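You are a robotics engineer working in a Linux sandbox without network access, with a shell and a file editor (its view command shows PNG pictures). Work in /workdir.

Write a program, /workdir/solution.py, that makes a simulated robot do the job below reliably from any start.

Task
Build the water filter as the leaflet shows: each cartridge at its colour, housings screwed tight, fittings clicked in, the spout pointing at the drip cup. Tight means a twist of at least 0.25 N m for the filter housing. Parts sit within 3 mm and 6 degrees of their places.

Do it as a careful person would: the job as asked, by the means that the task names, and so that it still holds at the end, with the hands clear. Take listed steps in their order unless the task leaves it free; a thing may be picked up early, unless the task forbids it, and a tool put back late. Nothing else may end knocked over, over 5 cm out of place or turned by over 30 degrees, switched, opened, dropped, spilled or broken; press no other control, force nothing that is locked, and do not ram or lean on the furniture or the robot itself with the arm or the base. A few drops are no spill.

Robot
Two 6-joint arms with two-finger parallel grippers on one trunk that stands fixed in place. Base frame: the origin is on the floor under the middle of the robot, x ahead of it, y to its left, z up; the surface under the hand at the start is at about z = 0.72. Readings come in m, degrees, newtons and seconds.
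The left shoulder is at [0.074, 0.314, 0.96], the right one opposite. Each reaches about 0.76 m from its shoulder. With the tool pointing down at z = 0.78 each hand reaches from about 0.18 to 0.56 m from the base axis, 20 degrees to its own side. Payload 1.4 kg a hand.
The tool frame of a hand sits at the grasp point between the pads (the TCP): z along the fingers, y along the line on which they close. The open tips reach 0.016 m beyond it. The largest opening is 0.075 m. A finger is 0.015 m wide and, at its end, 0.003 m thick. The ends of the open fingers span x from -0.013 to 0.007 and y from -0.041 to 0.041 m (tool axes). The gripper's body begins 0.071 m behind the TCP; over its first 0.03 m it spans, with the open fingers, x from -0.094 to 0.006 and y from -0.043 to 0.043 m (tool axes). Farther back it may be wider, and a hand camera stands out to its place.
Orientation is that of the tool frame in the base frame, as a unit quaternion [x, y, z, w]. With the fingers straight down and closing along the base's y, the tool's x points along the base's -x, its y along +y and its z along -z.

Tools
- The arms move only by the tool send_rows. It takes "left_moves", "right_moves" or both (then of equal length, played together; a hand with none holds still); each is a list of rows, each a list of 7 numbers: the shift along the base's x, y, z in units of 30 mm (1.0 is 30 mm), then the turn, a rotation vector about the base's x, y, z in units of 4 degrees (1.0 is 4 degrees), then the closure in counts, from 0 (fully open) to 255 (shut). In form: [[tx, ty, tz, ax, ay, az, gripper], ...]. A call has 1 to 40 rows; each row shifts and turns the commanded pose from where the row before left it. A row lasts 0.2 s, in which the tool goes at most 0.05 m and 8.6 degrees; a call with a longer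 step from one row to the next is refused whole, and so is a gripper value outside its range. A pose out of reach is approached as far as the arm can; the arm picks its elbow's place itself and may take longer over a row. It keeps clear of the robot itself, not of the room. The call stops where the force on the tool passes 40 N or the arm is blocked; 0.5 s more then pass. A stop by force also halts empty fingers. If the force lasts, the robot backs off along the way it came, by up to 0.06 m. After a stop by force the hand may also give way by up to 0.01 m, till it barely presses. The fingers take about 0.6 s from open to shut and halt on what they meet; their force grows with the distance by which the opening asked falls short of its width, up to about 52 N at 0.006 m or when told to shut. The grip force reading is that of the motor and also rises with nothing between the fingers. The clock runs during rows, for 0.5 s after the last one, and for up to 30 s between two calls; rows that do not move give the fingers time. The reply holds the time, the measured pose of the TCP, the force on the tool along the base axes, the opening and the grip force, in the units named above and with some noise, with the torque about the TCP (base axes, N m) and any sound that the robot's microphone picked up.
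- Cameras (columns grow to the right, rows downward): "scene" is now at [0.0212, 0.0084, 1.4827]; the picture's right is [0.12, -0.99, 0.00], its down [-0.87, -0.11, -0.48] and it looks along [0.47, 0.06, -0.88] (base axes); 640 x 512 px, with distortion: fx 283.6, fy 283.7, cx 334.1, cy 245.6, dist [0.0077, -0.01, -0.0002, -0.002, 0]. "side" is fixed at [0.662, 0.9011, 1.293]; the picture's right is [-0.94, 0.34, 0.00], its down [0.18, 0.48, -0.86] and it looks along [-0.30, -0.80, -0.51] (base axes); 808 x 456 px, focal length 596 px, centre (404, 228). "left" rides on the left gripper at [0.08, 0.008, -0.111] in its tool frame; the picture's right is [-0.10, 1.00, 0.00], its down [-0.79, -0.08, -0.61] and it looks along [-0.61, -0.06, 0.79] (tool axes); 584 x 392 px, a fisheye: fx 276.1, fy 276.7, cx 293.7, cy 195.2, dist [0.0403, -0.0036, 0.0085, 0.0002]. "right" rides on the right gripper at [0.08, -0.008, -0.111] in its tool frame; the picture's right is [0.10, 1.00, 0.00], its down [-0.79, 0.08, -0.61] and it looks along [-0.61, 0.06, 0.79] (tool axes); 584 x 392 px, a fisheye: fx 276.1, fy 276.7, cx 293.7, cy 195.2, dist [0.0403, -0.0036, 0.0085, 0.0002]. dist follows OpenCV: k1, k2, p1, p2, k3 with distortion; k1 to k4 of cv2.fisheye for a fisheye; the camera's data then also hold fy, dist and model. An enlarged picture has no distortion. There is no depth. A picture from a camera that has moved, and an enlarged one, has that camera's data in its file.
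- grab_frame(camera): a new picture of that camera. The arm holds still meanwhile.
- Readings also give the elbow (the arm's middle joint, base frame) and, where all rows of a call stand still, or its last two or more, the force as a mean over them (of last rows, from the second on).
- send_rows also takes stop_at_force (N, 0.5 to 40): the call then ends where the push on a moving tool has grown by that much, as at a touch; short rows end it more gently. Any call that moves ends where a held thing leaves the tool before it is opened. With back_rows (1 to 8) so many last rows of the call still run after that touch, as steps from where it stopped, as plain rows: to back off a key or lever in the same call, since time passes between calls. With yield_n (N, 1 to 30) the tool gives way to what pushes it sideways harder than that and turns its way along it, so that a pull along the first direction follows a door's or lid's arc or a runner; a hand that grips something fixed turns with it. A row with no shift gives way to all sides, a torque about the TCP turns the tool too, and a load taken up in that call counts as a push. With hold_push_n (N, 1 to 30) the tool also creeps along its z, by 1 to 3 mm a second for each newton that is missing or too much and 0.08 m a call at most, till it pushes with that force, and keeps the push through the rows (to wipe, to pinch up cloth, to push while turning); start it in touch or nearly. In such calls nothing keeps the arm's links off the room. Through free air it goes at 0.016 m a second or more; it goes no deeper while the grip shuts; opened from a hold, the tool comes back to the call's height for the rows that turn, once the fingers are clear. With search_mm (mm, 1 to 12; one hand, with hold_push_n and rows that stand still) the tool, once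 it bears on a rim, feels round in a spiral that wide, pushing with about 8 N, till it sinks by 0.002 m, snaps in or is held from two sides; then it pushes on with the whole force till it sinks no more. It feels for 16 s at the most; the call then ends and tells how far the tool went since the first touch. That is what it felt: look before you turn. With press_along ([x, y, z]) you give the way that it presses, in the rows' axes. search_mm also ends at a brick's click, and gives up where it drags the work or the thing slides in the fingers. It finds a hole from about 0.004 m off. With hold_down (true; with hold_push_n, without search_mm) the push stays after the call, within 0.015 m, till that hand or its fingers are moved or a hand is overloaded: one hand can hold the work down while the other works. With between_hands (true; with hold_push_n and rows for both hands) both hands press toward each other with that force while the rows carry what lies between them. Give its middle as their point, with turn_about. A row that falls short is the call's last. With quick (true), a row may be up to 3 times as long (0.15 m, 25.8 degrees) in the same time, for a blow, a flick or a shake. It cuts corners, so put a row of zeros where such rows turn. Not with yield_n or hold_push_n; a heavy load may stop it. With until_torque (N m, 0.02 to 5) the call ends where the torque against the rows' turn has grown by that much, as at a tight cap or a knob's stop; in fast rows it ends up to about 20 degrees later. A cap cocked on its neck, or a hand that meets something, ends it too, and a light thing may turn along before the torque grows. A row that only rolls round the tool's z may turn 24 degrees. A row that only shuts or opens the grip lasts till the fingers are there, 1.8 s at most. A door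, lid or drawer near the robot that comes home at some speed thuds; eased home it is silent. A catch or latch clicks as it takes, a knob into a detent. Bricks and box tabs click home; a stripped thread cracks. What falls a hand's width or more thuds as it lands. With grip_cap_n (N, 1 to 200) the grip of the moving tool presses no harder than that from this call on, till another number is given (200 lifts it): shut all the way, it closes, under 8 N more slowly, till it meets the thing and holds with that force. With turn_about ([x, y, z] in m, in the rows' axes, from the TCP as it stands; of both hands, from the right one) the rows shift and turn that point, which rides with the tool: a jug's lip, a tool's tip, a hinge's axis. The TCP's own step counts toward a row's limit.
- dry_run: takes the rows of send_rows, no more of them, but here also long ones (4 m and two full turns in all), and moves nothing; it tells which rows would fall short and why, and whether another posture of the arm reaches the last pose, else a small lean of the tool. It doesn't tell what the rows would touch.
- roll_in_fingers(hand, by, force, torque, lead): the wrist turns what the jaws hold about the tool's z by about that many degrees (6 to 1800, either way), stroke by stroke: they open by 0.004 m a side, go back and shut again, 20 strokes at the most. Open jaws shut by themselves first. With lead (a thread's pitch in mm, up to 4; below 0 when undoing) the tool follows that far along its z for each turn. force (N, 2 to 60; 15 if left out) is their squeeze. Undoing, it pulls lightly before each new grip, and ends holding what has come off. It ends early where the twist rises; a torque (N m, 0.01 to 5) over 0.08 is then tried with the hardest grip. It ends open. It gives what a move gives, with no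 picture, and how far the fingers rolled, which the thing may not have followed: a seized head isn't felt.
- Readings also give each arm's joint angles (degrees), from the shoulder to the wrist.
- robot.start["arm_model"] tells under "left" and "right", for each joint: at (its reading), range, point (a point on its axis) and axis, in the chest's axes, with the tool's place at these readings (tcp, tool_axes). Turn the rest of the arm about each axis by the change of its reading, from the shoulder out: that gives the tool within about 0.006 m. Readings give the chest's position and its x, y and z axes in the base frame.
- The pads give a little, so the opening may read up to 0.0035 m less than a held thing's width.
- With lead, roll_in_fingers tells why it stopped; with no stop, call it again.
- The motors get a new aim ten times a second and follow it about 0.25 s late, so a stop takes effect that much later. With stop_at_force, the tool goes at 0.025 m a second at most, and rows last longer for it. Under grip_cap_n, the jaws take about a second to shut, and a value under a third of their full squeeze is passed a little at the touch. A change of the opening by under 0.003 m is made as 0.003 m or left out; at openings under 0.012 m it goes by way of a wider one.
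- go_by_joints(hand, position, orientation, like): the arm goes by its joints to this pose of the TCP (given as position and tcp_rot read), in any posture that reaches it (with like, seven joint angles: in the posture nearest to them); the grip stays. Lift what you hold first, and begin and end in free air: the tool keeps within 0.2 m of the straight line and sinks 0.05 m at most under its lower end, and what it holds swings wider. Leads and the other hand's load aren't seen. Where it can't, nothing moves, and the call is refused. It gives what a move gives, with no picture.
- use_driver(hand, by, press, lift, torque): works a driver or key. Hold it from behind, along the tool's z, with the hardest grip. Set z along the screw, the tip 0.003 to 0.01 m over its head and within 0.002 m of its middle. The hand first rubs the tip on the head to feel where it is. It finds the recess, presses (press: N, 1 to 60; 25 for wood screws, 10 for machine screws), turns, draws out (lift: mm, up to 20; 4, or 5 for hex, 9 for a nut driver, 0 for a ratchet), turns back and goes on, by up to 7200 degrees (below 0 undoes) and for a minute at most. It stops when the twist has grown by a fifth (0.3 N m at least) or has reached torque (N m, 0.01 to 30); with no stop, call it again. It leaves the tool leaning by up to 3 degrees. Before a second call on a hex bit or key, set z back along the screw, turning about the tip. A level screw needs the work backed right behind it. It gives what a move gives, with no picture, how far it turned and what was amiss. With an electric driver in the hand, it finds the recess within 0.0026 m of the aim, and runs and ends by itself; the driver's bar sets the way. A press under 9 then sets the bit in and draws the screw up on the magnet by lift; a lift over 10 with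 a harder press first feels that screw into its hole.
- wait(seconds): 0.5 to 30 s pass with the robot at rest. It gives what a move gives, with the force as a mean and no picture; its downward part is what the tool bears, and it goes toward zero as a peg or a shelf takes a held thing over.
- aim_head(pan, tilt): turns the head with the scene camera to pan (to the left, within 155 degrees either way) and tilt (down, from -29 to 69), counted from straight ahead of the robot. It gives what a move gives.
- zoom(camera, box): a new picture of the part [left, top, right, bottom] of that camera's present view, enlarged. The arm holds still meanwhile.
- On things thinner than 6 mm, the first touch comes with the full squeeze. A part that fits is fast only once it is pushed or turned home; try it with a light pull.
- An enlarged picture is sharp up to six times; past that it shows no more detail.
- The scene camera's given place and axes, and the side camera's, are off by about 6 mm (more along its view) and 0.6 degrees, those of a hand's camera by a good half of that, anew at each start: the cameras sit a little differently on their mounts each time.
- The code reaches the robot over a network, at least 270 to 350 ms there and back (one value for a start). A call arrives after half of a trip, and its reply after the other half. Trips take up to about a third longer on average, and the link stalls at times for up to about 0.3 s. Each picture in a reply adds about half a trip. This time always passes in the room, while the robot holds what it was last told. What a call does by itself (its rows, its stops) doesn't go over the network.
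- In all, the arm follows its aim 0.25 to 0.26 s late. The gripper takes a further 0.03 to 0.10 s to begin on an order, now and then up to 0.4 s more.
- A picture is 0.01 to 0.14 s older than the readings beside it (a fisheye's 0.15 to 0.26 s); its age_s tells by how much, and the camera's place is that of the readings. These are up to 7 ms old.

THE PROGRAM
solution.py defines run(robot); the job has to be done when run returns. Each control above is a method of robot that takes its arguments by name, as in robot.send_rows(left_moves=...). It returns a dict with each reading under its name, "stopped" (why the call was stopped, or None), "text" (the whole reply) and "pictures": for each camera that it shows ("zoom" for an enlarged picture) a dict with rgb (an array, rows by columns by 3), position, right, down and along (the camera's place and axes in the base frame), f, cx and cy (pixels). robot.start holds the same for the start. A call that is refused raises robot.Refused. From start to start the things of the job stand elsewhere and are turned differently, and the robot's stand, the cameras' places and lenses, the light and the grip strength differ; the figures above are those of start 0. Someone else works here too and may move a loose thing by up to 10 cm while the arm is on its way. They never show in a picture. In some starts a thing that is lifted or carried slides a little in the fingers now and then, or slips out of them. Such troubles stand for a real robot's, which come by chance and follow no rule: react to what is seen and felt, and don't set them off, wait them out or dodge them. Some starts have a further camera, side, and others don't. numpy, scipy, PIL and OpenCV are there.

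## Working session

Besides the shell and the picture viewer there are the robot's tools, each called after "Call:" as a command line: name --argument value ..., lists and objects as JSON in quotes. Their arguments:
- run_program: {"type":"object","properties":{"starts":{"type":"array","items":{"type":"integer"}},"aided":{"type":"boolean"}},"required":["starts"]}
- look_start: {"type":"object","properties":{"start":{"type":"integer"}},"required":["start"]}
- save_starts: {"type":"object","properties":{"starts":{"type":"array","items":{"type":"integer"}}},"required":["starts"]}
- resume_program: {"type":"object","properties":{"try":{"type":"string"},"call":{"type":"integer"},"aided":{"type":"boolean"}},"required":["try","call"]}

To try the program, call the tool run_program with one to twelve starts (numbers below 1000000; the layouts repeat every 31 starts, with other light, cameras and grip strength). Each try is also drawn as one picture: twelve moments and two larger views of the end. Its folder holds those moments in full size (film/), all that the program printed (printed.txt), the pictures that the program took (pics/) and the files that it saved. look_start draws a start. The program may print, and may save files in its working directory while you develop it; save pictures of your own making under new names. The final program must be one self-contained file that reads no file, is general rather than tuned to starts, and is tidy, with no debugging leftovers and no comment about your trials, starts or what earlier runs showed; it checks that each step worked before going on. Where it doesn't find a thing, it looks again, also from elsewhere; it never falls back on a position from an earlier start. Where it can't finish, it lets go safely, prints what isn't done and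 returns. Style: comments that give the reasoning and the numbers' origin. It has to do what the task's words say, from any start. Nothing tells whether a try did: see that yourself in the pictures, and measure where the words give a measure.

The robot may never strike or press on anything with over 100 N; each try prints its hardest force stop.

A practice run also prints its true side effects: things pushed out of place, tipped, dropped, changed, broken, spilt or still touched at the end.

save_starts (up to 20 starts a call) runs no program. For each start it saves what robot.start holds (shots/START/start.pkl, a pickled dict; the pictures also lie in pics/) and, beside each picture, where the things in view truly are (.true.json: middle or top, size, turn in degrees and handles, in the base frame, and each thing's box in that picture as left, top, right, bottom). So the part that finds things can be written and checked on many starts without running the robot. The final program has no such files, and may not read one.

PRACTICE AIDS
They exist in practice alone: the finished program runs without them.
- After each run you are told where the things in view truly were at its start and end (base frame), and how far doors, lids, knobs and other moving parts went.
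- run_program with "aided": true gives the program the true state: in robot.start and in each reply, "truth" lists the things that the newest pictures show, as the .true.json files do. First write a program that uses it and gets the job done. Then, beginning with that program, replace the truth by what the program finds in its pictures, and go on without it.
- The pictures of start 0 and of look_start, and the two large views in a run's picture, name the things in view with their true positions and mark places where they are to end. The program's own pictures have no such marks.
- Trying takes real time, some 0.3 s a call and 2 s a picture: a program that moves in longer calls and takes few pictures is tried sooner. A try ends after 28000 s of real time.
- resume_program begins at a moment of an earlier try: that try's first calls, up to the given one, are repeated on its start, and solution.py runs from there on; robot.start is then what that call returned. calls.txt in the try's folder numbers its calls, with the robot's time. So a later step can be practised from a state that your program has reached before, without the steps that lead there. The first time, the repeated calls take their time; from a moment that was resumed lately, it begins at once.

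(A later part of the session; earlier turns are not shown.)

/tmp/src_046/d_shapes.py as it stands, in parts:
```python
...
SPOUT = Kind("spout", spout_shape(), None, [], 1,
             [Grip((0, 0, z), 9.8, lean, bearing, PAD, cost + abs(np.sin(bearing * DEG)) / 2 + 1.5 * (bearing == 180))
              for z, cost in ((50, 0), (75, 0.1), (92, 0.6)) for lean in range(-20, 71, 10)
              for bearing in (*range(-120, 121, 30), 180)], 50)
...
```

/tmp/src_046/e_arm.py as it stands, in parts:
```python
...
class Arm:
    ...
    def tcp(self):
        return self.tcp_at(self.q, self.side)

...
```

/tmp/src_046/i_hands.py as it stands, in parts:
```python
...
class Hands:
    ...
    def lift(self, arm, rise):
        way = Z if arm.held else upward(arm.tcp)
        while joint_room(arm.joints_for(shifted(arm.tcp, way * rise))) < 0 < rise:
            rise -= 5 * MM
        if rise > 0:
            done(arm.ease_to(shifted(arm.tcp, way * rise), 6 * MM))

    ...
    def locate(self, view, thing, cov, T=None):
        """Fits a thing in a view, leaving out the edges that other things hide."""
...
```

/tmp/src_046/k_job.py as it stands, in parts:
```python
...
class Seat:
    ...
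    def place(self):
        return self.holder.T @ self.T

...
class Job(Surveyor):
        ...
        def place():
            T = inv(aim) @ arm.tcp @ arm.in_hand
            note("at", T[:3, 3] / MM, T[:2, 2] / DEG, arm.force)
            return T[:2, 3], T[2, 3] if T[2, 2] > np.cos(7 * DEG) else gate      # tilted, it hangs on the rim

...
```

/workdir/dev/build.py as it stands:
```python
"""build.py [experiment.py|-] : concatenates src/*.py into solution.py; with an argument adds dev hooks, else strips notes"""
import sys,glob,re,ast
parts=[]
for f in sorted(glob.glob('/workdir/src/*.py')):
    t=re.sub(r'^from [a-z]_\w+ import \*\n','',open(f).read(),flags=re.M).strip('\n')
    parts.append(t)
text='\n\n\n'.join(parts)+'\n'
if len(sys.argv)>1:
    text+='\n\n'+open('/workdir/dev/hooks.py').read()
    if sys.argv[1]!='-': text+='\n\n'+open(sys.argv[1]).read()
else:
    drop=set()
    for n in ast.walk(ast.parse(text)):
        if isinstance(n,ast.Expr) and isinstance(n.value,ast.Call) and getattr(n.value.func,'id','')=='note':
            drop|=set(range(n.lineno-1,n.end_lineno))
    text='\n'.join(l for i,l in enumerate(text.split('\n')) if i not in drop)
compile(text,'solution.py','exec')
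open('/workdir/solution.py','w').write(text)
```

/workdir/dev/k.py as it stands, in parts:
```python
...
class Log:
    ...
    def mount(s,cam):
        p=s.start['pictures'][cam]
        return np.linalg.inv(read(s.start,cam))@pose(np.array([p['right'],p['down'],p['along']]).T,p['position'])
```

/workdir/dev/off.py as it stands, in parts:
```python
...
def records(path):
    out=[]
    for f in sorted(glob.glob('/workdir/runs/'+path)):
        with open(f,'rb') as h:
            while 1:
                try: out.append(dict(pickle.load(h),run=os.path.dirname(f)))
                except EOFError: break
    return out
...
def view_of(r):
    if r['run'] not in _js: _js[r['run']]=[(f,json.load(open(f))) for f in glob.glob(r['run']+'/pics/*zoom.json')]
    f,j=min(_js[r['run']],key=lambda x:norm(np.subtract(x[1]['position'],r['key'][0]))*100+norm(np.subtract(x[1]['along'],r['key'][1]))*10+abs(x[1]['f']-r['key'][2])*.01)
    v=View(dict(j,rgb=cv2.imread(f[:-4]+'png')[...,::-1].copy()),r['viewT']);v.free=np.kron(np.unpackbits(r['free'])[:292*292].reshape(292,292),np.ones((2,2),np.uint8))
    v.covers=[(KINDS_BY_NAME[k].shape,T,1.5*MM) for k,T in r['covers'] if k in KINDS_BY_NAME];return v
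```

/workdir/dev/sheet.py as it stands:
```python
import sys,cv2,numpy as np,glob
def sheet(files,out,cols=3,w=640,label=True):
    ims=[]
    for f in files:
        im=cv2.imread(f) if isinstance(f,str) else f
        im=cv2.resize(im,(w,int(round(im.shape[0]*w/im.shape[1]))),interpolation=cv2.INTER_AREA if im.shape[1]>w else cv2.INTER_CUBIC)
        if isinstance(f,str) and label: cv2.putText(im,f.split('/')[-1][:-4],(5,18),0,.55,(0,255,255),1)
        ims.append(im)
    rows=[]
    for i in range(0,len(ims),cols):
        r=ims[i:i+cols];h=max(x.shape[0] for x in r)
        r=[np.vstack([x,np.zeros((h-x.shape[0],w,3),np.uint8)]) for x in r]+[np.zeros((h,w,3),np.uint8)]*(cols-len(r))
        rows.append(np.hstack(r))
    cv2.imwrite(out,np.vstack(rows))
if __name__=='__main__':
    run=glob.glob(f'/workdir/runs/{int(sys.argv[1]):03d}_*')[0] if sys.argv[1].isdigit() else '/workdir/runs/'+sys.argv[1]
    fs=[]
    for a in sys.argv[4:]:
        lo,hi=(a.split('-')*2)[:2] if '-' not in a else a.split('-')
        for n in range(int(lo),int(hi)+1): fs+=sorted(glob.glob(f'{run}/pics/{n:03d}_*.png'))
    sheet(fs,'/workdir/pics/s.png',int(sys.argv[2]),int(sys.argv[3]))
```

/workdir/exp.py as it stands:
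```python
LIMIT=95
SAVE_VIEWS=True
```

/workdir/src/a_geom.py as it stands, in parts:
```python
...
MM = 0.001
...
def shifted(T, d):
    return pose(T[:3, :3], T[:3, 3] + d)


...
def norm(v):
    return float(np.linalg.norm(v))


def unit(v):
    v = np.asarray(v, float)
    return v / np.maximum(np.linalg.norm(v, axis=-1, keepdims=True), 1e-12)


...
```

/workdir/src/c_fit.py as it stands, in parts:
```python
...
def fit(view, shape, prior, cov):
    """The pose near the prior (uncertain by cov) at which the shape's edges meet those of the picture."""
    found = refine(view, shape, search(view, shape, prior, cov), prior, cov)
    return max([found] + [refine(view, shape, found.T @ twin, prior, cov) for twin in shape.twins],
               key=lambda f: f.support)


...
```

```bash
cd /workdir && grep -n "fits.pkl" -B14 -A6 dev/hooks.py | cut -c1-260 | head -60; cat dev/fits.py | head -30
```

```text
27-def _r(self,reply):
28-    _read(self,reply);self.reply=reply
29-Arm.read=_r
30-_send=Arm.send
31-def _s(self,aims,**k):
32-    a0,q0=self.aim,self.q;r=_send(self,aims,**k);pickle.dump(dict(call=Spy.calls,hand=self.hand,aim0=a0,q0=q0,aims=np.array(aims),aim=self.aim,q=self.q,force=self.force,torque=self.torque,opening=self.opening,squeeze=self.squeeze,held=self.held and self.hel
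33-Arm.send=_s
34-_vi=View.__init__
35-def _v(self,p,T): _vi(self,p,T);self.key=(p.get('position'),p.get('along'),p['f'])
36-View.__init__=_v
37-_locate=Hands.locate
38-def _l(self,view,thing,cov,T=None):
39-    f=_locate(self,view,thing,cov,T)
40-    if not hasattr(view,'marked'): view.marked=view.rgb[...,::-1].copy();view.marked[view.free==0]//=2;view.call=Spy.calls
41:    pickle.dump(dict(call=view.call,kind=thing.kind.name,viewT=view.T,f=view.f,key=view.key,free=np.packbits(view.free[::2,::2]),T0=thing.T if T is None else T,cov=cov,T=f.T,sup=f.support,who=sys._getframe(1).f_code.co_name,covers=[(t.kind.name,t.T) for t i
42-    o=Outline(view,thing.shape,f.T,most=1000)
43-    if o.count:
44-        gap,clear=o.match(2*o.grain)
45-        for u,g,c in zip(o.pixels,gap,clear): cv2.circle(view.marked,tuple((u*16).astype(int).tolist()),16,(0,255,0) if abs(g)<1.2*o.grain and c>.25 else (255,0,255),-1,cv2.LINE_AA,4)
46-    os.makedirs('fits',exist_ok=True);cv2.imwrite('fits/%04d.jpg'%view.call,view.marked)
47-    return f
import sys,glob;sys.path[:0]=['/workdir/dev']
from sheet import *
run=sorted(glob.glob('/workdir/runs/'+sys.argv[1]+'*'))[0];fs=sorted(glob.glob(run+'/fits/*.jpg'))
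sel=[f for f in fs if any(int(a.split('-')[0])<=int(f[-8:-4])<=int(a.split('-')[-1]) for a in sys.argv[4:])] if len(sys.argv)>4 else fs
sheet(sel,'/workdir/pics/s.png',int(sys.argv[2]),int(sys.argv[3]))
```

```bash
cd /workdir && cat > dev/x45.py <<'E'
import sys;sys.path[:0]=['/workdir/dev']
from off import *
np.set_printoptions(precision=1,suppress=True,linewidth=200)
for run in sorted(glob.glob('/workdir/runs/04[3-6]_start*')):
    run=os.path.basename(run);R=[r for r in records(run+'/fits.pkl') if r['kind']=='spout'];fresh=False;n=0
    for r in R:
        if r['who']=='<genexpr>' or r['who']=='see_loose': fresh=True;continue
        if r['who']=='see_held' and fresh:
            fresh=False;n+=1
            if n>3: break
            v=view_of(r);out=[]
            for k in (1/25,1,2.25,6.25):
                f=fit(v,SPOUT.shape,r['T0'],r['cov']*k);d=(f.T-r['T0'])[:3,3];ray=unit(r['T0'][:3,3]-v.eye)
                out.append('%.2f ray %5.1f side %4.1f'%(f.support,d@ray/MM,norm(d-ray*(d@ray))/MM))
            print('%-13s'%run,r['call'],' | '.join(out),flush=True)
E
python3 dev/x45.py
```

```text
046_start105  824 0.53 ray   1.3 side  0.6 | 0.81 ray   7.1 side  5.3 | 0.80 ray   8.0 side  5.0 | 0.76 ray  13.1 side 37.0
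046_start105  837 0.86 ray   1.9 side  0.8 | 0.84 ray   1.9 side  1.0 | 0.82 ray   3.3 side  0.9 | 0.96 ray   0.2 side  1.1
046_start105  910 0.77 ray   1.0 side  0.8 | 1.01 ray   0.8 side  0.9 | 1.00 ray   0.8 side  0.9 | 0.64 ray   8.3 side 23.8
046_start27   734 0.88 ray   0.7 side  0.8 | 0.98 ray  -0.4 side  0.8 | 0.98 ray  -0.6 side  0.8 | 0.42 ray  13.3 side 37.4
046_start28   776 0.90 ray   0.3 side  0.9 | 1.00 ray  -0.6 side  0.9 | 1.02 ray  -0.8 side  0.9 | 0.50 ray  27.0 side 73.7
046_start30   765 0.99 ray   0.3 side  0.1 | 1.05 ray  -1.9 side  0.1 | 1.08 ray  -2.3 side  0.1 | 0.83 ray  31.1 side 80.6
046_start51   747 0.92 ray   0.5 side  0.8 | 1.02 ray  -2.0 side  0.9 | 1.02 ray  -2.6 side  0.9 | 0.58 ray  12.8 side 16.2
046_start56   792 0.99 ray  -0.1 side  0.5 | 1.03 ray  -0.7 side  0.6 | 0.98 ray  -0.6 side  0.6 | 1.00 ray  -0.9 side  0.6
046_start57   699 0.83 ray   0.8 side  1.3 | 1.05 ray   0.3 side  1.2 | 1.05 ray   0.2 side  1.2 | 0.50 ray   7.0 side 16.3
046_start71   789 0.86 ray   1.0 side  0.6 | 0.87 ray   5.0 side  0.5 | 0.51 ray  -2.3 side 10.8 | 0.51 ray -12.2 side  8.7
046_start71   862 0.92 ray   0.4 side  0.5 | 0.55 ray   0.1 side 13.1 | 0.61 ray -14.1 side  4.5 | 0.58 ray -25.0 side  7.4
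046_start78   782 0.83 ray   0.1 side  1.0 | 0.97 ray  -0.4 side  0.4 | 0.98 ray  -0.6 side  0.4 | 0.48 ray  44.5 side 77.5
046_start78   792 0.86 ray  -0.4 side  0.4 | 0.96 ray  -1.6 side  0.8 | 0.96 ray  -1.5 side  0.9 | 0.62 ray  38.0 side 25.8
046_start78   806 0.99 ray   0.2 side  0.5 | 1.04 ray  -0.6 side  0.5 | 1.04 ray  -0.7 side  0.5 | 0.58 ray  35.6 side 33.4
046_start79   809 0.99 ray   0.7 side  0.6 | 0.97 ray   0.9 side  0.6 | 0.97 ray   0.9 side  0.6 | 0.56 ray   5.9 side 18.4
```

```bash
cd /workdir && ./e <<'E'
sub('i','''        """Measures how the thing sits in the fingers. Unless it is freshly taken, it is believed to have
        slid or tipped between the pads only where that suits the picture clearly better. bend: by how
        many degrees it may have turned out of the plane of the pads."""''','''        """Measures how the thing sits in the fingers. It is believed to have slid or tipped between the pads
        only where that suits the picture clearly better, unless it is freshly taken from a loose place.
        bend: by how many degrees it may have turned out of the plane of the pads."""''')
sub('i','''        found = self.locate(view, thing, cov)
        if not fresh:
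            steady = self.locate(view, thing, cov / 25)
            found = steady if steady.support > found.support - 0.06 else found
''','''        found, steady = self.locate(view, thing, cov), self.locate(view, thing, cov / 25)
        if steady.support > found.support + (0.05 if fresh and thing.kind is not SPOUT else -0.06):
            found = steady
''')
sub('k','''                    break
            self.lift(arm, gate + 12 * MM - height)
''','''                    break
            if blur:    # it has stood on the rim, which tells how far off it is along the line of sight
                ray = unit(arm.in_hand[:3, 3] - arm.mount[:3, 3])
                slope, error = arm.tcp[2, :3] @ ray, np.clip(gate - 0.5 * MM - height, -5 * MM, 5 * MM)
                arm.in_hand = shifted(arm.in_hand, ray * error * slope / (slope ** 2 + 0.1))
            self.lift(arm, gate + 12 * MM - height)
''')
E
python3 dev/build.py exp.py; grep -n "def shifted" -A4 src/a_geom.py
```

```text
35:def shifted(T, d):
36-    return pose(T[:3, :3], T[:3, 3] + d)
37-
38-
39-def turned(T, vector, about):
```

Call:
run_program --starts '[60,116,102,136,109,31,33,35,37,38,41,44]'

```text
start 60: the program ran to its end; ended at 1861 s after 819 calls; force stops 1, the hardest at 40 N; side effects: none; picture: runs/047_start60/film.png
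truly, at the start (base frame, m): water filter base middle [0.491, 0.032, 0.75], turned -92.0 degrees; seal ring middle [0.305, 0.12, 0.734], turned -101.0 degrees; sediment cartridge middle [0.288, 0.197, 0.777], turned -102.0 degrees; spacer disc middle [0.586, -0.399, 0.725], turned -90.0 degrees; seal ring middle [0.288, 0.033, 0.734], turned -101.0 degrees; carbon cartridge middle [0.474, 0.235, 0.777], turned 83.0 degrees; spacer disc middle [0.358, -0.42, 0.725], turned -37.0 degrees; seal ring middle [0.271, -0.053, 0.734], turned -101.0 degrees; ceramic cartridge middle [0.54, 0.248, 0.777], turned 58.0 degrees; spacer disc middle [0.542, -0.175, 0.725], turned -127.0 degrees; drip cup middle [0.309, -0.154, 0.73], turned 77.0 degrees; drip grid middle [0.365, 0.397, 0.733], turned -60.0 degrees; filter housing middle [0.317, 0.303, 0.785], turned -103.0 degrees; filter housing middle [0.443, 0.305, 0.785], turned -90.0 degrees; filter housing middle [0.528, 0.358, 0.748], turned 42.0 degrees; inlet nipple middle [0.299, -0.374, 0.73], turned 153.0 degrees
truly, at the end (base frame, m): water filter base middle [0.491, 0.032, 0.75], turned -92.0 degrees; seal ring middle [0.523, 0.119, 0.758], turned 149.0 degrees; sediment cartridge middle [0.524, 0.119, 0.813], turned -164.0 degrees; spacer disc middle [0.524, 0.119, 0.866], turned -41.0 degrees; seal ring middle [0.521, 0.03, 0.758], turned -11.0 degrees; carbon cartridge middle [0.521, 0.031, 0.813], turned 50.0 degrees; spacer disc middle [0.518, -0.057, 0.866], turned 86.0 degrees; seal ring middle [0.518, -0.057, 0.758], turned -173.0 degrees; ceramic cartridge middle [0.518, -0.057, 0.813], turned 97.0 degrees; spacer disc middle [0.521, 0.031, 0.866], turned -75.0 degrees; drip cup middle [0.442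, 0.07, 0.744], turned 88.0 degrees; drip grid middle [0.443, 0.069, 0.751], turned -92.0 degrees; filter housing middle [0.521, 0.031, 0.825], turned -170.0 degrees; filter housing middle [0.518, -0.057, 0.825], turned -169.0 degrees; filter housing middle [0.524, 0.119, 0.825], turned 116.0 degrees; inlet nipple middle [0.444, 0.146, 0.764], turned -151.0 degrees
The water filter is built.
calls 819 troubles 1

start 116: the program ran to its end; ended at 1883 s after 783 calls; force stops 0; side effects: none; picture: runs/047_start116/film.png
truly, at the start (base frame, m): water filter base middle [0.428, 0.017, 0.75], turned -88.0 degrees; seal ring middle [0.286, 0.092, 0.734], turned -100.0 degrees; sediment cartridge middle [0.286, 0.25, 0.777], turned -95.0 degrees; spacer disc middle [0.458, -0.183, 0.725], turned 46.0 degrees; seal ring middle [0.27, 0.005, 0.734], turned -100.0 degrees; carbon cartridge middle [0.396, 0.202, 0.777], turned 32.0 degrees; spacer disc middle [0.618, -0.323, 0.725], turned -166.0 degrees; seal ring middle [0.254, -0.081, 0.734], turned -100.0 degrees; ceramic cartridge middle [0.465, 0.224, 0.777], turned -85.0 degrees; spacer disc middle [0.541, -0.268, 0.725], turned 13.0 degrees; drip cup middle [0.238, -0.185, 0.73], turned -90.0 degrees; drip grid middle [0.219, 0.174, 0.733], turned -7.0 degrees; filter housing middle [0.397, 0.377, 0.748], turned 14.0 degrees; filter housing middle [0.464, 0.296, 0.785], turned -84.0 degrees; filter housing middle [0.554, 0.364, 0.748], turned 100.0 degrees; inlet nipple middle [0.177, -0.264, 0.73], turned 41.0 degrees
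truly, at the end (base frame, m): water filter base middle [0.428, 0.018, 0.75], turned -88.0 degrees; seal ring middle [0.454, 0.108, 0.758], turned 152.0 degrees; sediment cartridge middle [0.454, 0.107, 0.813], turned -73.0 degrees; spacer disc middle [0.461, -0.069, 0.866], turned 115.0 degrees; seal ring middle [0.458, 0.02, 0.758], turned -167.0 degrees; carbon cartridge middle [0.457, 0.02, 0.813], turned -56.0 degrees; spacer disc middle [0.454, 0.107, 0.866], turned -153.0 degrees; seal ring middle [0.461, -0.068, 0.758], turned 11.0 degrees; ceramic cartridge middle [0.46, -0.068, 0.813], turned -174.0 degrees; spacer disc middle [0.457, 0.02, 0.866], turned -7.0 degrees; drip cup middle [0.375, 0.052, 0.744], turned 92.0 degrees; drip grid middle [0.376, 0.052, 0.751], turned 92.0 degrees; filter housing middle [0.458, 0.019, 0.825], turned 167.0 degrees; filter housing middle [0.461, -0.069, 0.825], turned -138.0 degrees; filter housing middle [0.454, 0.107, 0.825], turned -133.0 degrees; inlet nipple middle [0.373, 0.128, 0.764], turned 108.0 degrees
The water filter is built.
calls 783 troubles 1

start 102: the program ran to its end; ended at 1775 s after 737 calls; force stops 0; side effects: none; picture: runs/047_start102/film.png
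truly, at the start (base frame, m): water filter base middle [0.461, -0.053, 0.75], turned 90.0 degrees; seal ring middle [0.291, 0.042, 0.734], turned -87.0 degrees; sediment cartridge middle [0.265, 0.234, 0.777], turned -89.0 degrees; spacer disc middle [0.313, -0.474, 0.725], turned -103.0 degrees; seal ring middle [0.295, -0.046, 0.734], turned -87.0 degrees; carbon cartridge middle [0.47, 0.143, 0.777], turned -89.0 degrees; spacer disc middle [0.551, -0.469, 0.725], turned 85.0 degrees; seal ring middle [0.3, -0.133, 0.734], turned -87.0 degrees; ceramic cartridge middle [0.541, 0.19, 0.777], turned -67.0 degrees; spacer disc middle [0.683, -0.35, 0.725], turned 134.0 degrees; drip cup middle [0.267, -0.249, 0.73], turned -83.0 degrees; drip grid middle [0.298, 0.159, 0.733], turned -163.0 degrees; filter housing middle [0.298, 0.361, 0.748], turned 80.0 degrees; filter housing middle [0.415, 0.228, 0.785], turned -58.0 degrees; filter housing middle [0.577, 0.299, 0.748], turned -155.0 degrees; inlet nipple middle [0.358, -0.495, 0.73], turned -9.0 degrees
truly, at the end (base frame, m): water filter base middle [0.462, -0.054, 0.75], turned 90.0 degrees; seal ring middle [0.432, -0.141, 0.758], turned -130.0 degrees; sediment cartridge middle [0.432, -0.141, 0.813], turned -129.0 degrees; spacer disc middle [0.431, -0.053, 0.866], turned 32.0 degrees; seal ring middle [0.432, 0.035, 0.758], turned -148.0 degrees; carbon cartridge middle [0.431, -0.053, 0.813], turned -120.0 degrees; spacer disc middle [0.432, 0.034, 0.866], turned -142.0 degrees; seal ring middle [0.432, -0.053, 0.758], turned -149.0 degrees; ceramic cartridge middle [0.432, 0.035, 0.813], turned -17.0 degrees; spacer disc middle [0.431, -0.141, 0.866], turned 100.0 degrees; drip cup middle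 [0.513, -0.09, 0.744], turned -90.0 degrees; drip grid middle [0.513, -0.09, 0.751], turned -91.0 degrees; filter housing middle [0.432, -0.053, 0.825], turned -175.0 degrees; filter housing middle [0.431, -0.141, 0.825], turned -66.0 degrees; filter housing middle [0.432, 0.035, 0.825], turned -14.0 degrees; inlet nipple middle [0.511, -0.166, 0.764], turned -10.0 degrees
The water filter is built.
calls 737 troubles 1

start 136: the program ran to its end; ended at 1720 s after 763 calls; force stops 0; side effects: none; picture: runs/047_start136/film.png
truly, at the start (base frame, m): water filter base middle [0.487, -0.012, 0.75], turned 92.0 degrees; seal ring middle [0.282, 0.09, 0.734], turned -93.0 degrees; sediment cartridge middle [0.354, 0.269, 0.777], turned 175.0 degrees; spacer disc middle [0.358, -0.035, 0.725], turned -81.0 degrees; seal ring middle [0.277, 0.003, 0.734], turned -93.0 degrees; carbon cartridge middle [0.376, 0.194, 0.777], turned -165.0 degrees; spacer disc middle [0.656, -0.336, 0.725], turned 103.0 degrees; seal ring middle [0.272, -0.085, 0.734], turned -93.0 degrees; ceramic cartridge middle [0.48, 0.184, 0.777], turned -3.0 degrees; spacer disc middle [0.47, -0.223, 0.725], turned 120.0 degrees; drip cup middle [0.324, -0.189, 0.73], turned 173.0 degrees; drip grid middle [0.277, 0.205, 0.733], turned -121.0 degrees; filter housing middle [0.302, 0.391, 0.748], turned 99.0 degrees; filter housing middle [0.443, 0.305, 0.785], turned -90.0 degrees; filter housing middle [0.535, 0.308, 0.748], turned 11.0 degrees; inlet nipple middle [0.452, -0.38, 0.73], turned 158.0 degrees
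truly, at the end (base frame, m): water filter base middle [0.487, -0.012, 0.75], turned 91.0 degrees; seal ring middle [0.457, -0.014, 0.758], turned -19.0 degrees; sediment cartridge middle [0.46, -0.101, 0.813], turned 166.0 degrees; spacer disc middle [0.459, -0.101, 0.866], turned -90.0 degrees; seal ring middle [0.455, 0.075, 0.758], turned 147.0 degrees; carbon cartridge middle [0.457, -0.013, 0.813], turned 106.0 degrees; spacer disc middle [0.455, 0.075, 0.866], turned 165.0 degrees; seal ring middle [0.46, -0.1, 0.758], turned -162.0 degrees; ceramic cartridge middle [0.454, 0.075, 0.813], turned -22.0 degrees; spacer disc middle [0.457, -0.013, 0.866], turned -153.0 degrees; drip cup middle [0.539, -0.047, 0.744], turned -88.0 degrees; drip grid middle [0.539, -0.048, 0.751], turned -88.0 degrees; filter housing middle [0.459, -0.101, 0.825], turned 175.0 degrees; filter housing middle [0.457, -0.013, 0.825], turned -69.0 degrees; filter housing middle [0.455, 0.075, 0.825], turned 83.0 degrees; inlet nipple middle [0.54, -0.123, 0.764], turned -108.0 degrees
The water filter is built.
calls 763 troubles 0

start 109: the program ran to its end; ended at 1817 s after 785 calls; force stops 0; side effects: none; picture: runs/047_start109/film.png
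truly, at the start (base frame, m): water filter base middle [0.456, 0.07, 0.75], turned 76.0 degrees; seal ring middle [0.291, 0.156, 0.734], turned -98.0 degrees; sediment cartridge middle [0.36, 0.262, 0.777], turned -94.0 degrees; spacer disc middle [0.515, -0.164, 0.725], turned -152.0 degrees; seal ring middle [0.28, 0.068, 0.734], turned -98.0 degrees; carbon cartridge middle [0.449, 0.288, 0.777], turned 149.0 degrees; spacer disc middle [0.358, -0.343, 0.725], turned -116.0 degrees; seal ring middle [0.268, -0.019, 0.734], turned -98.0 degrees; ceramic cartridge middle [0.66, 0.32, 0.777], turned 15.0 degrees; spacer disc middle [0.273, -0.293, 0.725], turned -92.0 degrees; drip cup middle [0.303, -0.147, 0.73], turned -108.0 degrees; drip grid middle [0.277, 0.293, 0.733], turned -91.0 degrees; filter housing middle [0.359, 0.374, 0.748], turned 94.0 degrees; filter housing middle [0.529, 0.32, 0.785], turned -88.0 degrees; filter housing middle [0.52, 0.433, 0.748], turned 28.0 degrees; inlet nipple middle [0.543, -0.235, 0.73], turned 79.0 degrees
truly, at the end (base frame, m): water filter base middle [0.456, 0.07, 0.75], turned 76.0 degrees; seal ring middle [0.427, 0.077, 0.758], turned -38.0 degrees; sediment cartridge middle [0.405, -0.008, 0.813], turned -157.0 degrees; spacer disc middle [0.448, 0.163, 0.866], turned 163.0 degrees; seal ring middle [0.449, 0.163, 0.758], turned 164.0 degrees; carbon cartridge middle [0.426, 0.078, 0.813], turned 114.0 degrees; spacer disc middle [0.426, 0.078, 0.866], turned -13.0 degrees; seal ring middle [0.405, -0.008, 0.758], turned 80.0 degrees; ceramic cartridge middle [0.448, 0.163, 0.813], turned 1.0 degrees; spacer disc middle [0.405, -0.007, 0.866], turned 84.0 degrees; drip cup middle [0.496, 0.021, 0.744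], turned -104.0 degrees; drip grid middle [0.497, 0.02, 0.751], turned -104.0 degrees; filter housing middle [0.448, 0.163, 0.825], turned -2.0 degrees; filter housing middle [0.427, 0.078, 0.825], turned -109.0 degrees; filter housing middle [0.405, -0.008, 0.825], turned 160.0 degrees; inlet nipple middle [0.476, -0.051, 0.764], turned -135.0 degrees
The water filter is built.
calls 785 troubles 3

start 31: the program ran to its end; ended at 1774 s after 753 calls; force stops 0; side effects: none; picture: runs/047_start31/film.png
truly, at the start (base frame, m): water filter base middle [0.483, 0.079, 0.75], turned -94.0 degrees; seal ring middle [0.312, 0.158, 0.734], turned -81.0 degrees; sediment cartridge middle [0.304, 0.233, 0.777], turned 176.0 degrees; spacer disc middle [0.322, -0.364, 0.725], turned -51.0 degrees; seal ring middle [0.326, 0.071, 0.734], turned -81.0 degrees; carbon cartridge middle [0.484, 0.269, 0.777], turned -87.0 degrees; spacer disc middle [0.408, -0.328, 0.725], turned 30.0 degrees; seal ring middle [0.339, -0.015, 0.734], turned -81.0 degrees; ceramic cartridge middle [0.578, 0.317, 0.777], turned 89.0 degrees; spacer disc middle [0.502, -0.12, 0.725], turned 43.0 degrees; drip cup middle [0.264, -0.138, 0.73], turned -113.0 degrees; drip grid middle [0.282, 0.417, 0.733], turned 81.0 degrees; filter housing middle [0.355, 0.361, 0.785], turned -84.0 degrees; filter housing middle [0.463, 0.343, 0.785], turned -71.0 degrees; filter housing middle [0.663, 0.407, 0.748], turned -4.0 degrees; inlet nipple middle [0.606, -0.161, 0.73], turned 82.0 degrees
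truly, at the end (base frame, m): water filter base middle [0.482, 0.079, 0.75], turned -94.0 degrees; seal ring middle [0.506, -0.011, 0.758], turned -3.0 degrees; sediment cartridge middle [0.518, 0.165, 0.813], turned 102.0 degrees; spacer disc middle [0.505, -0.011, 0.866], turned -158.0 degrees; seal ring middle [0.512, 0.077, 0.758], turned 144.0 degrees; carbon cartridge middle [0.511, 0.077, 0.813], turned -141.0 degrees; spacer disc middle [0.511, 0.077, 0.866], turned 75.0 degrees; seal ring middle [0.518, 0.165, 0.758], turned 158.0 degrees; ceramic cartridge middle [0.505, -0.011, 0.813], turned 149.0 degrees; spacer disc middle [0.518, 0.164, 0.866], turned 93.0 degrees; drip cup middle [0.434, 0.119, 0.744], turned -94.0 degrees; drip grid middle [0.435, 0.118, 0.751], turned -94.0 degrees; filter housing middle [0.511, 0.077, 0.825], turned -157.0 degrees; filter housing middle [0.505, -0.011, 0.825], turned -141.0 degrees; filter housing middle [0.518, 0.165, 0.825], turned 109.0 degrees; inlet nipple middle [0.44, 0.194, 0.764], turned -69.0 degrees
The water filter is built.
calls 753 troubles 0

start 33: the program ran to its end; ended at 1842 s after 773 calls; force stops 1, the hardest at 40 N; side effects: none; picture: runs/047_start33/film.png
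truly, at the start (base frame, m): water filter base middle [0.451, 0.015, 0.75], turned -96.0 degrees; seal ring middle [0.301, 0.149, 0.734], turned -87.0 degrees; sediment cartridge middle [0.374, 0.21, 0.777], turned -75.0 degrees; spacer disc middle [0.622, -0.33, 0.725], turned 48.0 degrees; seal ring middle [0.306, 0.061, 0.734], turned -87.0 degrees; carbon cartridge middle [0.498, 0.208, 0.777], turned -128.0 degrees; spacer disc middle [0.432, -0.18, 0.725], turned 27.0 degrees; seal ring middle [0.311, -0.027, 0.734], turned -87.0 degrees; ceramic cartridge middle [0.603, 0.232, 0.777], turned 171.0 degrees; spacer disc middle [0.479, -0.399, 0.725], turned 135.0 degrees; drip cup middle [0.289, -0.192, 0.73], turned -129.0 degrees; drip grid middle [0.283, 0.254, 0.733], turned -97.0 degrees; filter housing middle [0.296, 0.381, 0.748], turned 133.0 degrees; filter housing middle [0.431, 0.346, 0.748], turned -101.0 degrees; filter housing middle [0.57, 0.324, 0.748], turned -153.0 degrees; inlet nipple middle [0.522, -0.404, 0.73], turned -20.0 degrees
truly, at the end (base frame, m): water filter base middle [0.45, 0.016, 0.75], turned -96.0 degrees; seal ring middle [0.489, 0.1, 0.758], turned 177.0 degrees; sediment cartridge middle [0.489, 0.1, 0.813], turned -120.0 degrees; spacer disc middle [0.489, 0.101, 0.866], turned 80.0 degrees; seal ring middle [0.471, -0.074, 0.758], turned 37.0 degrees; carbon cartridge middle [0.48, 0.013, 0.813], turned 174.0 degrees; spacer disc middle [0.471, -0.075, 0.866], turned -51.0 degrees; seal ring middle [0.48, 0.012, 0.758], turned 52.0 degrees; ceramic cartridge middle [0.471, -0.075, 0.813], turned 165.0 degrees; spacer disc middle [0.48, 0.013, 0.866], turned 167.0 degrees; drip cup middle [0.405, 0.057, 0.744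], turned -96.0 degrees; drip grid middle [0.405, 0.057, 0.751], turned -96.0 degrees; filter housing middle [0.48, 0.013, 0.825], turned 159.0 degrees; filter housing middle [0.471, -0.075, 0.825], turned 168.0 degrees; filter housing middle [0.489, 0.1, 0.825], turned 99.0 degrees; inlet nipple middle [0.412, 0.132, 0.764], turned -127.0 degrees
The water filter is built.
calls 773 troubles 2

start 35: the program ran to its end; ended at 1788 s after 761 calls; force stops 0; side effects: none; picture: runs/047_start35/film.png
truly, at the start (base frame, m): water filter base middle [0.41, 0.01, 0.75], turned -90.0 degrees; seal ring middle [0.244, 0.123, 0.734], turned -98.0 degrees; sediment cartridge middle [0.24, 0.203, 0.777], turned 28.0 degrees; spacer disc middle [0.357, -0.406, 0.725], turned -82.0 degrees; seal ring middle [0.232, 0.036, 0.734], turned -98.0 degrees; carbon cartridge middle [0.329, 0.195, 0.777], turned 0.0 degrees; spacer disc middle [0.389, -0.177, 0.725], turned -83.0 degrees; seal ring middle [0.219, -0.051, 0.734], turned -98.0 degrees; ceramic cartridge middle [0.477, 0.219, 0.777], turned 54.0 degrees; spacer disc middle [0.534, -0.349, 0.725], turned 39.0 degrees; drip cup middle [0.248, -0.178, 0.73], turned -88.0 degrees; drip grid middle [0.424, 0.375, 0.733], turned 84.0 degrees; filter housing middle [0.312, 0.31, 0.785], turned -78.0 degrees; filter housing middle [0.395, 0.292, 0.785], turned -94.0 degrees; filter housing middle [0.608, 0.324, 0.748], turned 27.0 degrees; inlet nipple middle [0.412, -0.231, 0.73], turned 111.0 degrees
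truly, at the end (base frame, m): water filter base middle [0.409, 0.01, 0.75], turned -90.0 degrees; seal ring middle [0.439, 0.098, 0.758], turned 143.0 degrees; sediment cartridge middle [0.439, 0.098, 0.813], turned -74.0 degrees; spacer disc middle [0.439, 0.01, 0.866], turned 59.0 degrees; seal ring middle [0.439, -0.078, 0.758], turned -140.0 degrees; carbon cartridge middle [0.439, 0.01, 0.813], turned -61.0 degrees; spacer disc middle [0.438, -0.078, 0.866], turned 75.0 degrees; seal ring middle [0.439, 0.01, 0.758], turned -144.0 degrees; ceramic cartridge middle [0.438, -0.078, 0.813], turned 5.0 degrees; spacer disc middle [0.439, 0.098, 0.866], turned 80.0 degrees; drip cup middle [0.359, 0.046, 0.744], turned 90.0 degrees; drip grid middle [0.36, 0.046, 0.751], turned 90.0 degrees; filter housing middle [0.438, -0.078, 0.825], turned -155.0 degrees; filter housing middle [0.439, 0.01, 0.825], turned -150.0 degrees; filter housing middle [0.439, 0.098, 0.825], turned -42.0 degrees; inlet nipple middle [0.359, 0.122, 0.764], turned -66.0 degrees
The water filter is built.
calls 761 troubles 1

start 37: the program ran to its end; ended at 1869 s after 770 calls; force stops 0; side effects: none; picture: runs/047_start37/film.png
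truly, at the start (base frame, m): water filter base middle [0.398, 0.049, 0.75], turned -98.0 degrees; seal ring middle [0.221, 0.15, 0.734], turned -88.0 degrees; sediment cartridge middle [0.424, 0.245, 0.777], turned 0.0 degrees; spacer disc middle [0.375, -0.359, 0.725], turned 13.0 degrees; seal ring middle [0.224, 0.062, 0.734], turned -88.0 degrees; carbon cartridge middle [0.419, 0.305, 0.777], turned -7.0 degrees; spacer disc middle [0.328, -0.146, 0.725], turned -11.0 degrees; seal ring middle [0.228, -0.026, 0.734], turned -88.0 degrees; ceramic cartridge middle [0.614, 0.318, 0.777], turned 10.0 degrees; spacer disc middle [0.496, -0.147, 0.725], turned -88.0 degrees; drip cup middle [0.248, -0.151, 0.73], turned -98.0 degrees; drip grid middle [0.229, 0.34, 0.733], turned -24.0 degrees; filter housing middle [0.249, 0.466, 0.748], turned 101.0 degrees; filter housing middle [0.387, 0.417, 0.748], turned -163.0 degrees; filter housing middle [0.549, 0.428, 0.748], turned -140.0 degrees; inlet nipple middle [0.579, -0.193, 0.73], turned -70.0 degrees
truly, at the end (base frame, m): water filter base middle [0.397, 0.05, 0.75], turned -97.0 degrees; seal ring middle [0.427, 0.046, 0.758], turned 148.0 degrees; sediment cartridge middle [0.438, 0.133, 0.813], turned -17.0 degrees; spacer disc middle [0.426, 0.046, 0.866], turned 154.0 degrees; seal ring middle [0.416, -0.042, 0.758], turned 128.0 degrees; carbon cartridge middle [0.427, 0.046, 0.813], turned 6.0 degrees; spacer disc middle [0.437, 0.133, 0.866], turned 32.0 degrees; seal ring middle [0.437, 0.134, 0.758], turned 150.0 degrees; ceramic cartridge middle [0.415, -0.042, 0.813], turned 2.0 degrees; spacer disc middle [0.415, -0.041, 0.866], turned -162.0 degrees; drip cup middle [0.352, 0.092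, 0.744], turned -97.0 degrees; drip grid middle [0.353, 0.091, 0.751], turned -97.0 degrees; filter housing middle [0.415, -0.041, 0.825], turned 170.0 degrees; filter housing middle [0.427, 0.046, 0.825], turned 169.0 degrees; filter housing middle [0.438, 0.133, 0.825], turned 115.0 degrees; inlet nipple middle [0.362, 0.167, 0.764], turned -128.0 degrees
The water filter is built.
calls 770 troubles 0

start 38: the program ran to its end; ended at 2046 s after 848 calls; force stops 0; side effects: none; picture: runs/047_start38/film.png
truly, at the start (base frame, m): water filter base middle [0.438, 0.061, 0.75], turned -87.0 degrees; seal ring middle [0.22, 0.202, 0.734], turned -87.0 degrees; sediment cartridge middle [0.31, 0.214, 0.777], turned -169.0 degrees; spacer disc middle [0.291, -0.358, 0.725], turned 42.0 degrees; seal ring middle [0.224, 0.114, 0.734], turned -87.0 degrees; carbon cartridge middle [0.516, 0.326, 0.777], turned 42.0 degrees; spacer disc middle [0.59, -0.244, 0.725], turned 11.0 degrees; seal ring middle [0.229, 0.026, 0.734], turned -87.0 degrees; ceramic cartridge middle [0.473, 0.259, 0.777], turned -66.0 degrees; spacer disc middle [0.473, -0.128, 0.725], turned -18.0 degrees; drip cup middle [0.215, -0.098, 0.73], turned -96.0 degrees; drip grid middle [0.469, 0.407, 0.733], turned 148.0 degrees; filter housing middle [0.268, 0.372, 0.748], turned -111.0 degrees; filter housing middle [0.377, 0.358, 0.785], turned -92.0 degrees; filter housing middle [0.599, 0.384, 0.748], turned 84.0 degrees; inlet nipple middle [0.446, -0.164, 0.73], turned -68.0 degrees
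truly, at the end (base frame, m): water filter base middle [0.437, 0.061, 0.75], turned -87.0 degrees; seal ring middle [0.463, 0.15, 0.758], turned -108.0 degrees; sediment cartridge middle [0.463, 0.15, 0.813], turned 127.0 degrees; spacer disc middle [0.473, -0.025, 0.866], turned 143.0 degrees; seal ring middle [0.466, 0.062, 0.758], turned 69.0 degrees; carbon cartridge middle [0.467, 0.063, 0.813], turned 15.0 degrees; spacer disc middle [0.462, 0.151, 0.866], turned 0.0 degrees; seal ring middle [0.473, -0.025, 0.758], turned 44.0 degrees; ceramic cartridge middle [0.472, -0.025, 0.813], turned -143.0 degrees; spacer disc middle [0.467, 0.063, 0.866], turned -71.0 degrees; drip cup middle [0.386, 0.096, 0.744], turned 93.0 degrees; drip grid middle [0.387, 0.095, 0.751], turned 93.0 degrees; filter housing middle [0.467, 0.063, 0.825], turned -162.0 degrees; filter housing middle [0.472, -0.025, 0.825], turned -157.0 degrees; filter housing middle [0.463, 0.151, 0.825], turned 106.0 degrees; inlet nipple middle [0.381, 0.17, 0.764], turned -18.0 degrees
The water filter is built.
calls 848 troubles 2

start 41: the program ran to its end; ended at 2333 s after 1065 calls; force stops 0; side effects: filter inlet on the floor; picture: runs/047_start41/film.png
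truly, at the start (base frame, m): water filter base middle [0.46, 0.01, 0.75], turned -90.0 degrees; seal ring middle [0.288, 0.086, 0.734], turned -96.0 degrees; sediment cartridge middle [0.36, 0.228, 0.777], turned 16.0 degrees; spacer disc middle [0.341, -0.182, 0.725], turned -143.0 degrees; seal ring middle [0.279, -0.001, 0.734], turned -96.0 degrees; carbon cartridge middle [0.463, 0.304, 0.777], turned -5.0 degrees; spacer disc middle [0.489, -0.208, 0.725], turned -26.0 degrees; seal ring middle [0.27, -0.089, 0.734], turned -96.0 degrees; ceramic cartridge middle [0.493, 0.203, 0.777], turned 56.0 degrees; spacer disc middle [0.626, -0.248, 0.725], turned -91.0 degrees; drip cup middle [0.264, -0.235, 0.73], turned -86.0 degrees; drip grid middle [0.269, 0.382, 0.733], turned 174.0 degrees; filter housing middle [0.265, 0.256, 0.785], turned -84.0 degrees; filter housing middle [0.409, 0.392, 0.748], turned 168.0 degrees; filter housing middle [0.604, 0.347, 0.748], turned 166.0 degrees; inlet nipple middle [0.589, -0.335, 0.73], turned 109.0 degrees
truly, at the end (base frame, m): water filter base middle [0.459, 0.01, 0.75], turned -91.0 degrees; seal ring middle [0.489, 0.097, 0.758], turned 146.0 degrees; sediment cartridge middle [0.49, 0.097, 0.813], turned -43.0 degrees; spacer disc middle [0.489, 0.098, 0.866], turned -91.0 degrees; seal ring middle [0.488, 0.009, 0.758], turned 121.0 degrees; carbon cartridge middle [0.489, 0.009, 0.813], turned -135.0 degrees; spacer disc middle [0.489, 0.009, 0.866], turned 56.0 degrees; seal ring middle [0.488, -0.078, 0.758], turned 39.0 degrees; ceramic cartridge middle [0.488, -0.079, 0.813], turned -24.0 degrees; spacer disc middle [0.488, -0.079, 0.866], turned -106.0 degrees; drip cup middle [0.41, 0.046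, 0.744], turned -91.0 degrees; drip grid middle [0.409, 0.046, 0.751], turned 89.0 degrees; filter housing middle [0.488, -0.079, 0.825], turned -180.0 degrees; filter housing middle [0.489, 0.009, 0.825], turned 163.0 degrees; filter housing middle [0.49, 0.097, 0.825], turned 103.0 degrees; inlet nipple middle [0.321, 0.202, 0.01], turned 78.0 degrees
Stopped: the inlet nipple is not found
Not done: knob, inlet nipple, spout
calls 1064 troubles 9

start 44: the program ran to its end; ended at 2105 s after 873 calls; force stops 0; side effects: none; picture: runs/047_start44/film.png
truly, at the start (base frame, m): water filter base middle [0.413, -0.031, 0.75], turned -82.0 degrees; seal ring middle [0.218, 0.054, 0.734], turned -80.0 degrees; sediment cartridge middle [0.321, 0.212, 0.777], turned 31.0 degrees; spacer disc middle [0.202, -0.355, 0.725], turned 9.0 degrees; seal ring middle [0.233, -0.033, 0.734], turned -80.0 degrees; carbon cartridge middle [0.462, 0.227, 0.777], turned 70.0 degrees; spacer disc middle [0.503, -0.458, 0.725], turned -56.0 degrees; seal ring middle [0.249, -0.119, 0.734], turned -80.0 degrees; ceramic cartridge middle [0.583, 0.242, 0.777], turned 74.0 degrees; spacer disc middle [0.523, -0.31, 0.725], turned -86.0 degrees; drip cup middle [0.216, -0.218, 0.73], turned 6.0 degrees; drip grid middle [0.227, 0.182, 0.733], turned 84.0 degrees; filter housing middle [0.27, 0.309, 0.748], turned 163.0 degrees; filter housing middle [0.397, 0.339, 0.748], turned 33.0 degrees; filter housing middle [0.529, 0.342, 0.748], turned 152.0 degrees; inlet nipple middle [0.329, -0.198, 0.73], turned 171.0 degrees
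truly, at the end (base frame, m): water filter base middle [0.413, -0.031, 0.75], turned -82.0 degrees; seal ring middle [0.443, -0.027, 0.758], turned -32.0 degrees; sediment cartridge middle [0.43, 0.06, 0.813], turned -18.0 degrees; spacer disc middle [0.455, -0.114, 0.866], turned -80.0 degrees; seal ring middle [0.429, 0.061, 0.758], turned 149.0 degrees; carbon cartridge middle [0.442, -0.027, 0.813], turned 39.0 degrees; spacer disc middle [0.443, -0.027, 0.866], turned 93.0 degrees; seal ring middle [0.456, -0.113, 0.758], turned 40.0 degrees; ceramic cartridge middle [0.455, -0.114, 0.813], turned -28.0 degrees; spacer disc middle [0.43, 0.06, 0.866], turned -87.0 degrees; drip cup middle [0.358, -0.002, 0.744], turned 98.0 degrees; drip grid middle [0.359, -0.003, 0.751], turned -82.0 degrees; filter housing middle [0.43, 0.06, 0.825], turned 78.0 degrees; filter housing middle [0.455, -0.114, 0.825], turned 161.0 degrees; filter housing middle [0.442, -0.027, 0.825], turned 176.0 degrees; inlet nipple middle [0.347, 0.073, 0.764], turned 56.0 degrees
The water filter is built.
calls 873 troubles 6
```

```bash
cd /workdir; rm -rf /tmp/src_047; cp -r src /tmp/src_047; for r in runs/047_start*; do echo "== $r"; awk '/CHECKPOINT/{c=$4" "$5" "$6} /TROUBLE/{print $1,"["c"]",$5,$6,$7,$8,$9,$10,$11,$12}' $r/notes.txt; done; awk '/CHECKPOINT install (inlet|knob)/{p=1} p' runs/047_start41/notes.txt | grep -v "find \|among" | cut -c1-170 | head -70
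```

```text
== runs/047_start102
#440 [install housing 88] it is not where it was  
== runs/047_start109
#293 [install housing -88] it is not where it was  
#711 [install inlet nipple] it does not click in   
#715 [install inlet nipple] seen from close by, that grip has no
== runs/047_start116
#481 [install housing -88] it is not seen in the fingers 
== runs/047_start136
== runs/047_start31
== runs/047_start33
#295 [install spacer disc] stopped in row 9 (left hand): the force
#602 [install drip cup] it is not where it was  
== runs/047_start35
#486 [install housing -88] it is not where it was  
== runs/047_start37
== runs/047_start38
#139 [install seal ring] it does not sit as it should 
#150 [install seal ring] it is wedged on its collar  
== runs/047_start41
#708 [install inlet nipple] it does not click in   
#715 [install inlet nipple] it is not where it was  
#722 [install inlet nipple] it is not where it was  
#806 [install inlet nipple] the inlet nipple is not found  
#890 [install inlet nipple] it is not where it was  
#974 [install inlet nipple] the inlet nipple is not found  
#978 [install inlet nipple] the pose is out of reach  
#979 [install inlet nipple] the pose is out of reach  
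#1063 [install inlet nipple] the inlet nipple is not found  
== runs/047_start44
#279 [install spacer disc] the ceramic cartridge has left its place 
#295 [install spacer disc] it is not where it was  
#302 [install spacer disc] it is not where it was  
#311 [install spacer disc] it is not where it was  
#466 [install housing 0] it is not seen in the fingers 
#483 [install housing 0] something is in the way   
== runs/047_start60
#741 [install inlet nipple] it does not click in   
#654 1560s CHECKPOINT install inlet nipple -112 cpu 137
#654 1560s stops inlet nipple 132 6.43 80 133
#654 1560s target False [ 0.26 -0.41  0.73] 15 12
#654 1560s PLAN inlet nipple 1.25 right 39 18
#659 1573s loose sup 0.72 n 117 sh 1.00 [-3.81  2.61  3.04  0.98  0.28 -0.12] 1.0 [0.63]
#660 1577s land [-1.4  -1.48 -1.44]
#661 1581s down [-1.26  0.08 -3.64]
#662 1584s down [-0.52 -0.24  0.88]
#663 1585s grip 11.5 41.8 [-0.21 -0.11  1.34 -0.05  0.12  0.1 ]
#665 1589s held sup 0.94 n 31 sh 0.28 [-0.52  2.63  0.55  1.56  0.51  2.07]
#668 1595s held sup 0.90 n 31 sh 0.28 [ 0.09 -0.1  -0.08 -0.04 -0.    0.19]
#669 1599s land [ 3.22 -0.64  0.85]
#673 1607s loose sup 0.77 n 115 sh 1.00 [ 3.4  -7.48  2.5   0.85 -0.05  0.85] 1.0 [0.66]
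#673 1607s target True [0.41 0.12 0.75] 13 12
#673 1607s PLAN inlet nipple 2.13 right 12 0
#677 1618s loose sup 1.00 n 91 sh 1.00 [-0.   -2.48  1.19  0.42 -0.03 -0.18] 1.0 [0.52]
#678 1621s land [1.57 0.8  0.15]
#679 1625s down [ 1.2   0.18 -0.88]
#680 1626s grip 18.7 42.8 [ 1.06  0.23 -0.87 -0.01  0.16  0.21]
#682 1630s held sup 0.94 n 69 sh 0.76 [ 1.43 -0.32  1.55 -0.14  0.03  0.59]
#686 1644s held sup 0.87 n 69 sh 0.76 [-0.37  0.23 -0.04  0.07  0.32 -0.01]
#687 1644s base sup 0.79 n 84 sh 0.30 [-0.65  0.2   0.62 -0.2  -0.05 -0.56]
#688 1648s land [0.76 1.95 7.26]
#689 1651s land [ 0.2  -1.29 -3.98]
#690 1654s land [ 0.01 -0.63 -2.72]
#692 1658s land [-0.25 -1.51 -6.59]
#693 1658s held sup 0.81 n 69 sh 0.76 [ 0.33 -0.03  0.04  0.01 -0.27 -0.  ]
#694 1658s base sup 0.62 n 29 sh 0.17 [ 1.01 -0.82  3.45 -0.57  0.26 -0.42]
#695 1664s at [ 0.75 -3.08 11.  ] [-0.62  1.22] [ 4.3 13.6 -1.1]
#696 1664s held sup 0.80 n 59 sh 0.65 [-0.78  0.28 -0.06  0.36  0.94  0.01]
#696 1664s at [ 1.02 -2.3  10.94] [-0.96  0.28] [ 4.3 13.6 -1.1]
#697 1672s at [-1.26  2.29  9.12] [-0.12  0.52] [ -3.8 -12.6   2.2]
#698 1672s held sup 0.81 n 57 sh 0.63 [-0.43  0.12 -0.01  0.39  1.    0.  ]
#698 1672s at [-1.15  2.72  9.11] [-0.49 -0.49] [ -3.8 -12.6   2.2]
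#700 1678s push 8 [0.9 3.  7.1] False None
#701 1681s push 14 [-0.8  2.2 13.1] False None
#702 1684s push 20 [-1.5 -9.6 18.9] False None
#703 1686s push 25 [-1.9 -5.6 25.1] False None
#704 1688s REPLY stopped in row 7 (right hand): the arm was blocked; the commanded pose is now the measured one [[0.09, -0.19, -0.04]] {"right joints allow a turn about t
#705 1690s push 30 [-0.5 -2.3  0.8] False stopped in row 7 (right hand): the arm was blocked; the commanded pose is now the measured one
#708 1696s TROUBLE advance it does not click in
#708 1696s PLAN inlet nipple 0.62 left 44 0
#710 1703s REPLY None [[-0.12, 0.07, -0.05]] {"right joints allow a turn about the tool's z of": [120.0, -130.0], 'heard': 'thud', 'stops so far': 1}
#715 1711s loose sup 0.11 n 103 sh 0.90 [ 1.83 -6.53  1.32 -0.14  2.26 -0.37] 0.0 [0.18]
#715 1711s TROUBLE advance it is not where it was
#719 1718s target True [0.41 0.12 0.76] 29 12
#719 1718s PLAN inlet nipple 0.93 left 10 31
#722 1727s loose sup 0.00 n 82 sh 0.90 [ 3.37 -7.85 -0.24 -0.36 -0.05  1.11] 0.0 [0.0]
#722 1727s TROUBLE advance it is not where it was
#806 1846s TROUBLE advance the inlet nipple is not found
#887 1987s stops inlet nipple 132 5.71 21 133
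#887 1987s target False [0.33 0.37 0.73] 6 12
#887 1987s PLAN inlet nipple 1.1 left 17 33
#890 2014s loose sup 0.37 n 98 sh 1.00 [ 0.67  7.69 -3.71 -0.66  1.26 -4.09] 1.0 [0.32]
#890 2014s TROUBLE advance it is not where it was
#974 2139s TROUBLE advance the inlet nipple is not found
#977 2175s REPLY None [[-0.11, 0.08, 0.08]] {'left hand out of reach, approached as far as the arm can': "row 11 (row 11: the arm would meet the robot's body; short by 0.
#978 2176s TROUBLE advance the pose is out of reach
#979 2178s REPLY None [[-0.02, -0.08, 0.02]] {'left hand out of reach, approached as far as the arm can': "row 3 (row 3: the arm would meet the robot's body; short by 0.0
#979 2178s TROUBLE advance the pose is out of reach
#1063 2299s TROUBLE advance the inlet nipple is not found
#1063 2299s CHECKPOINT <lambda> cpu 343
#1064 2333s END cpu 343
```

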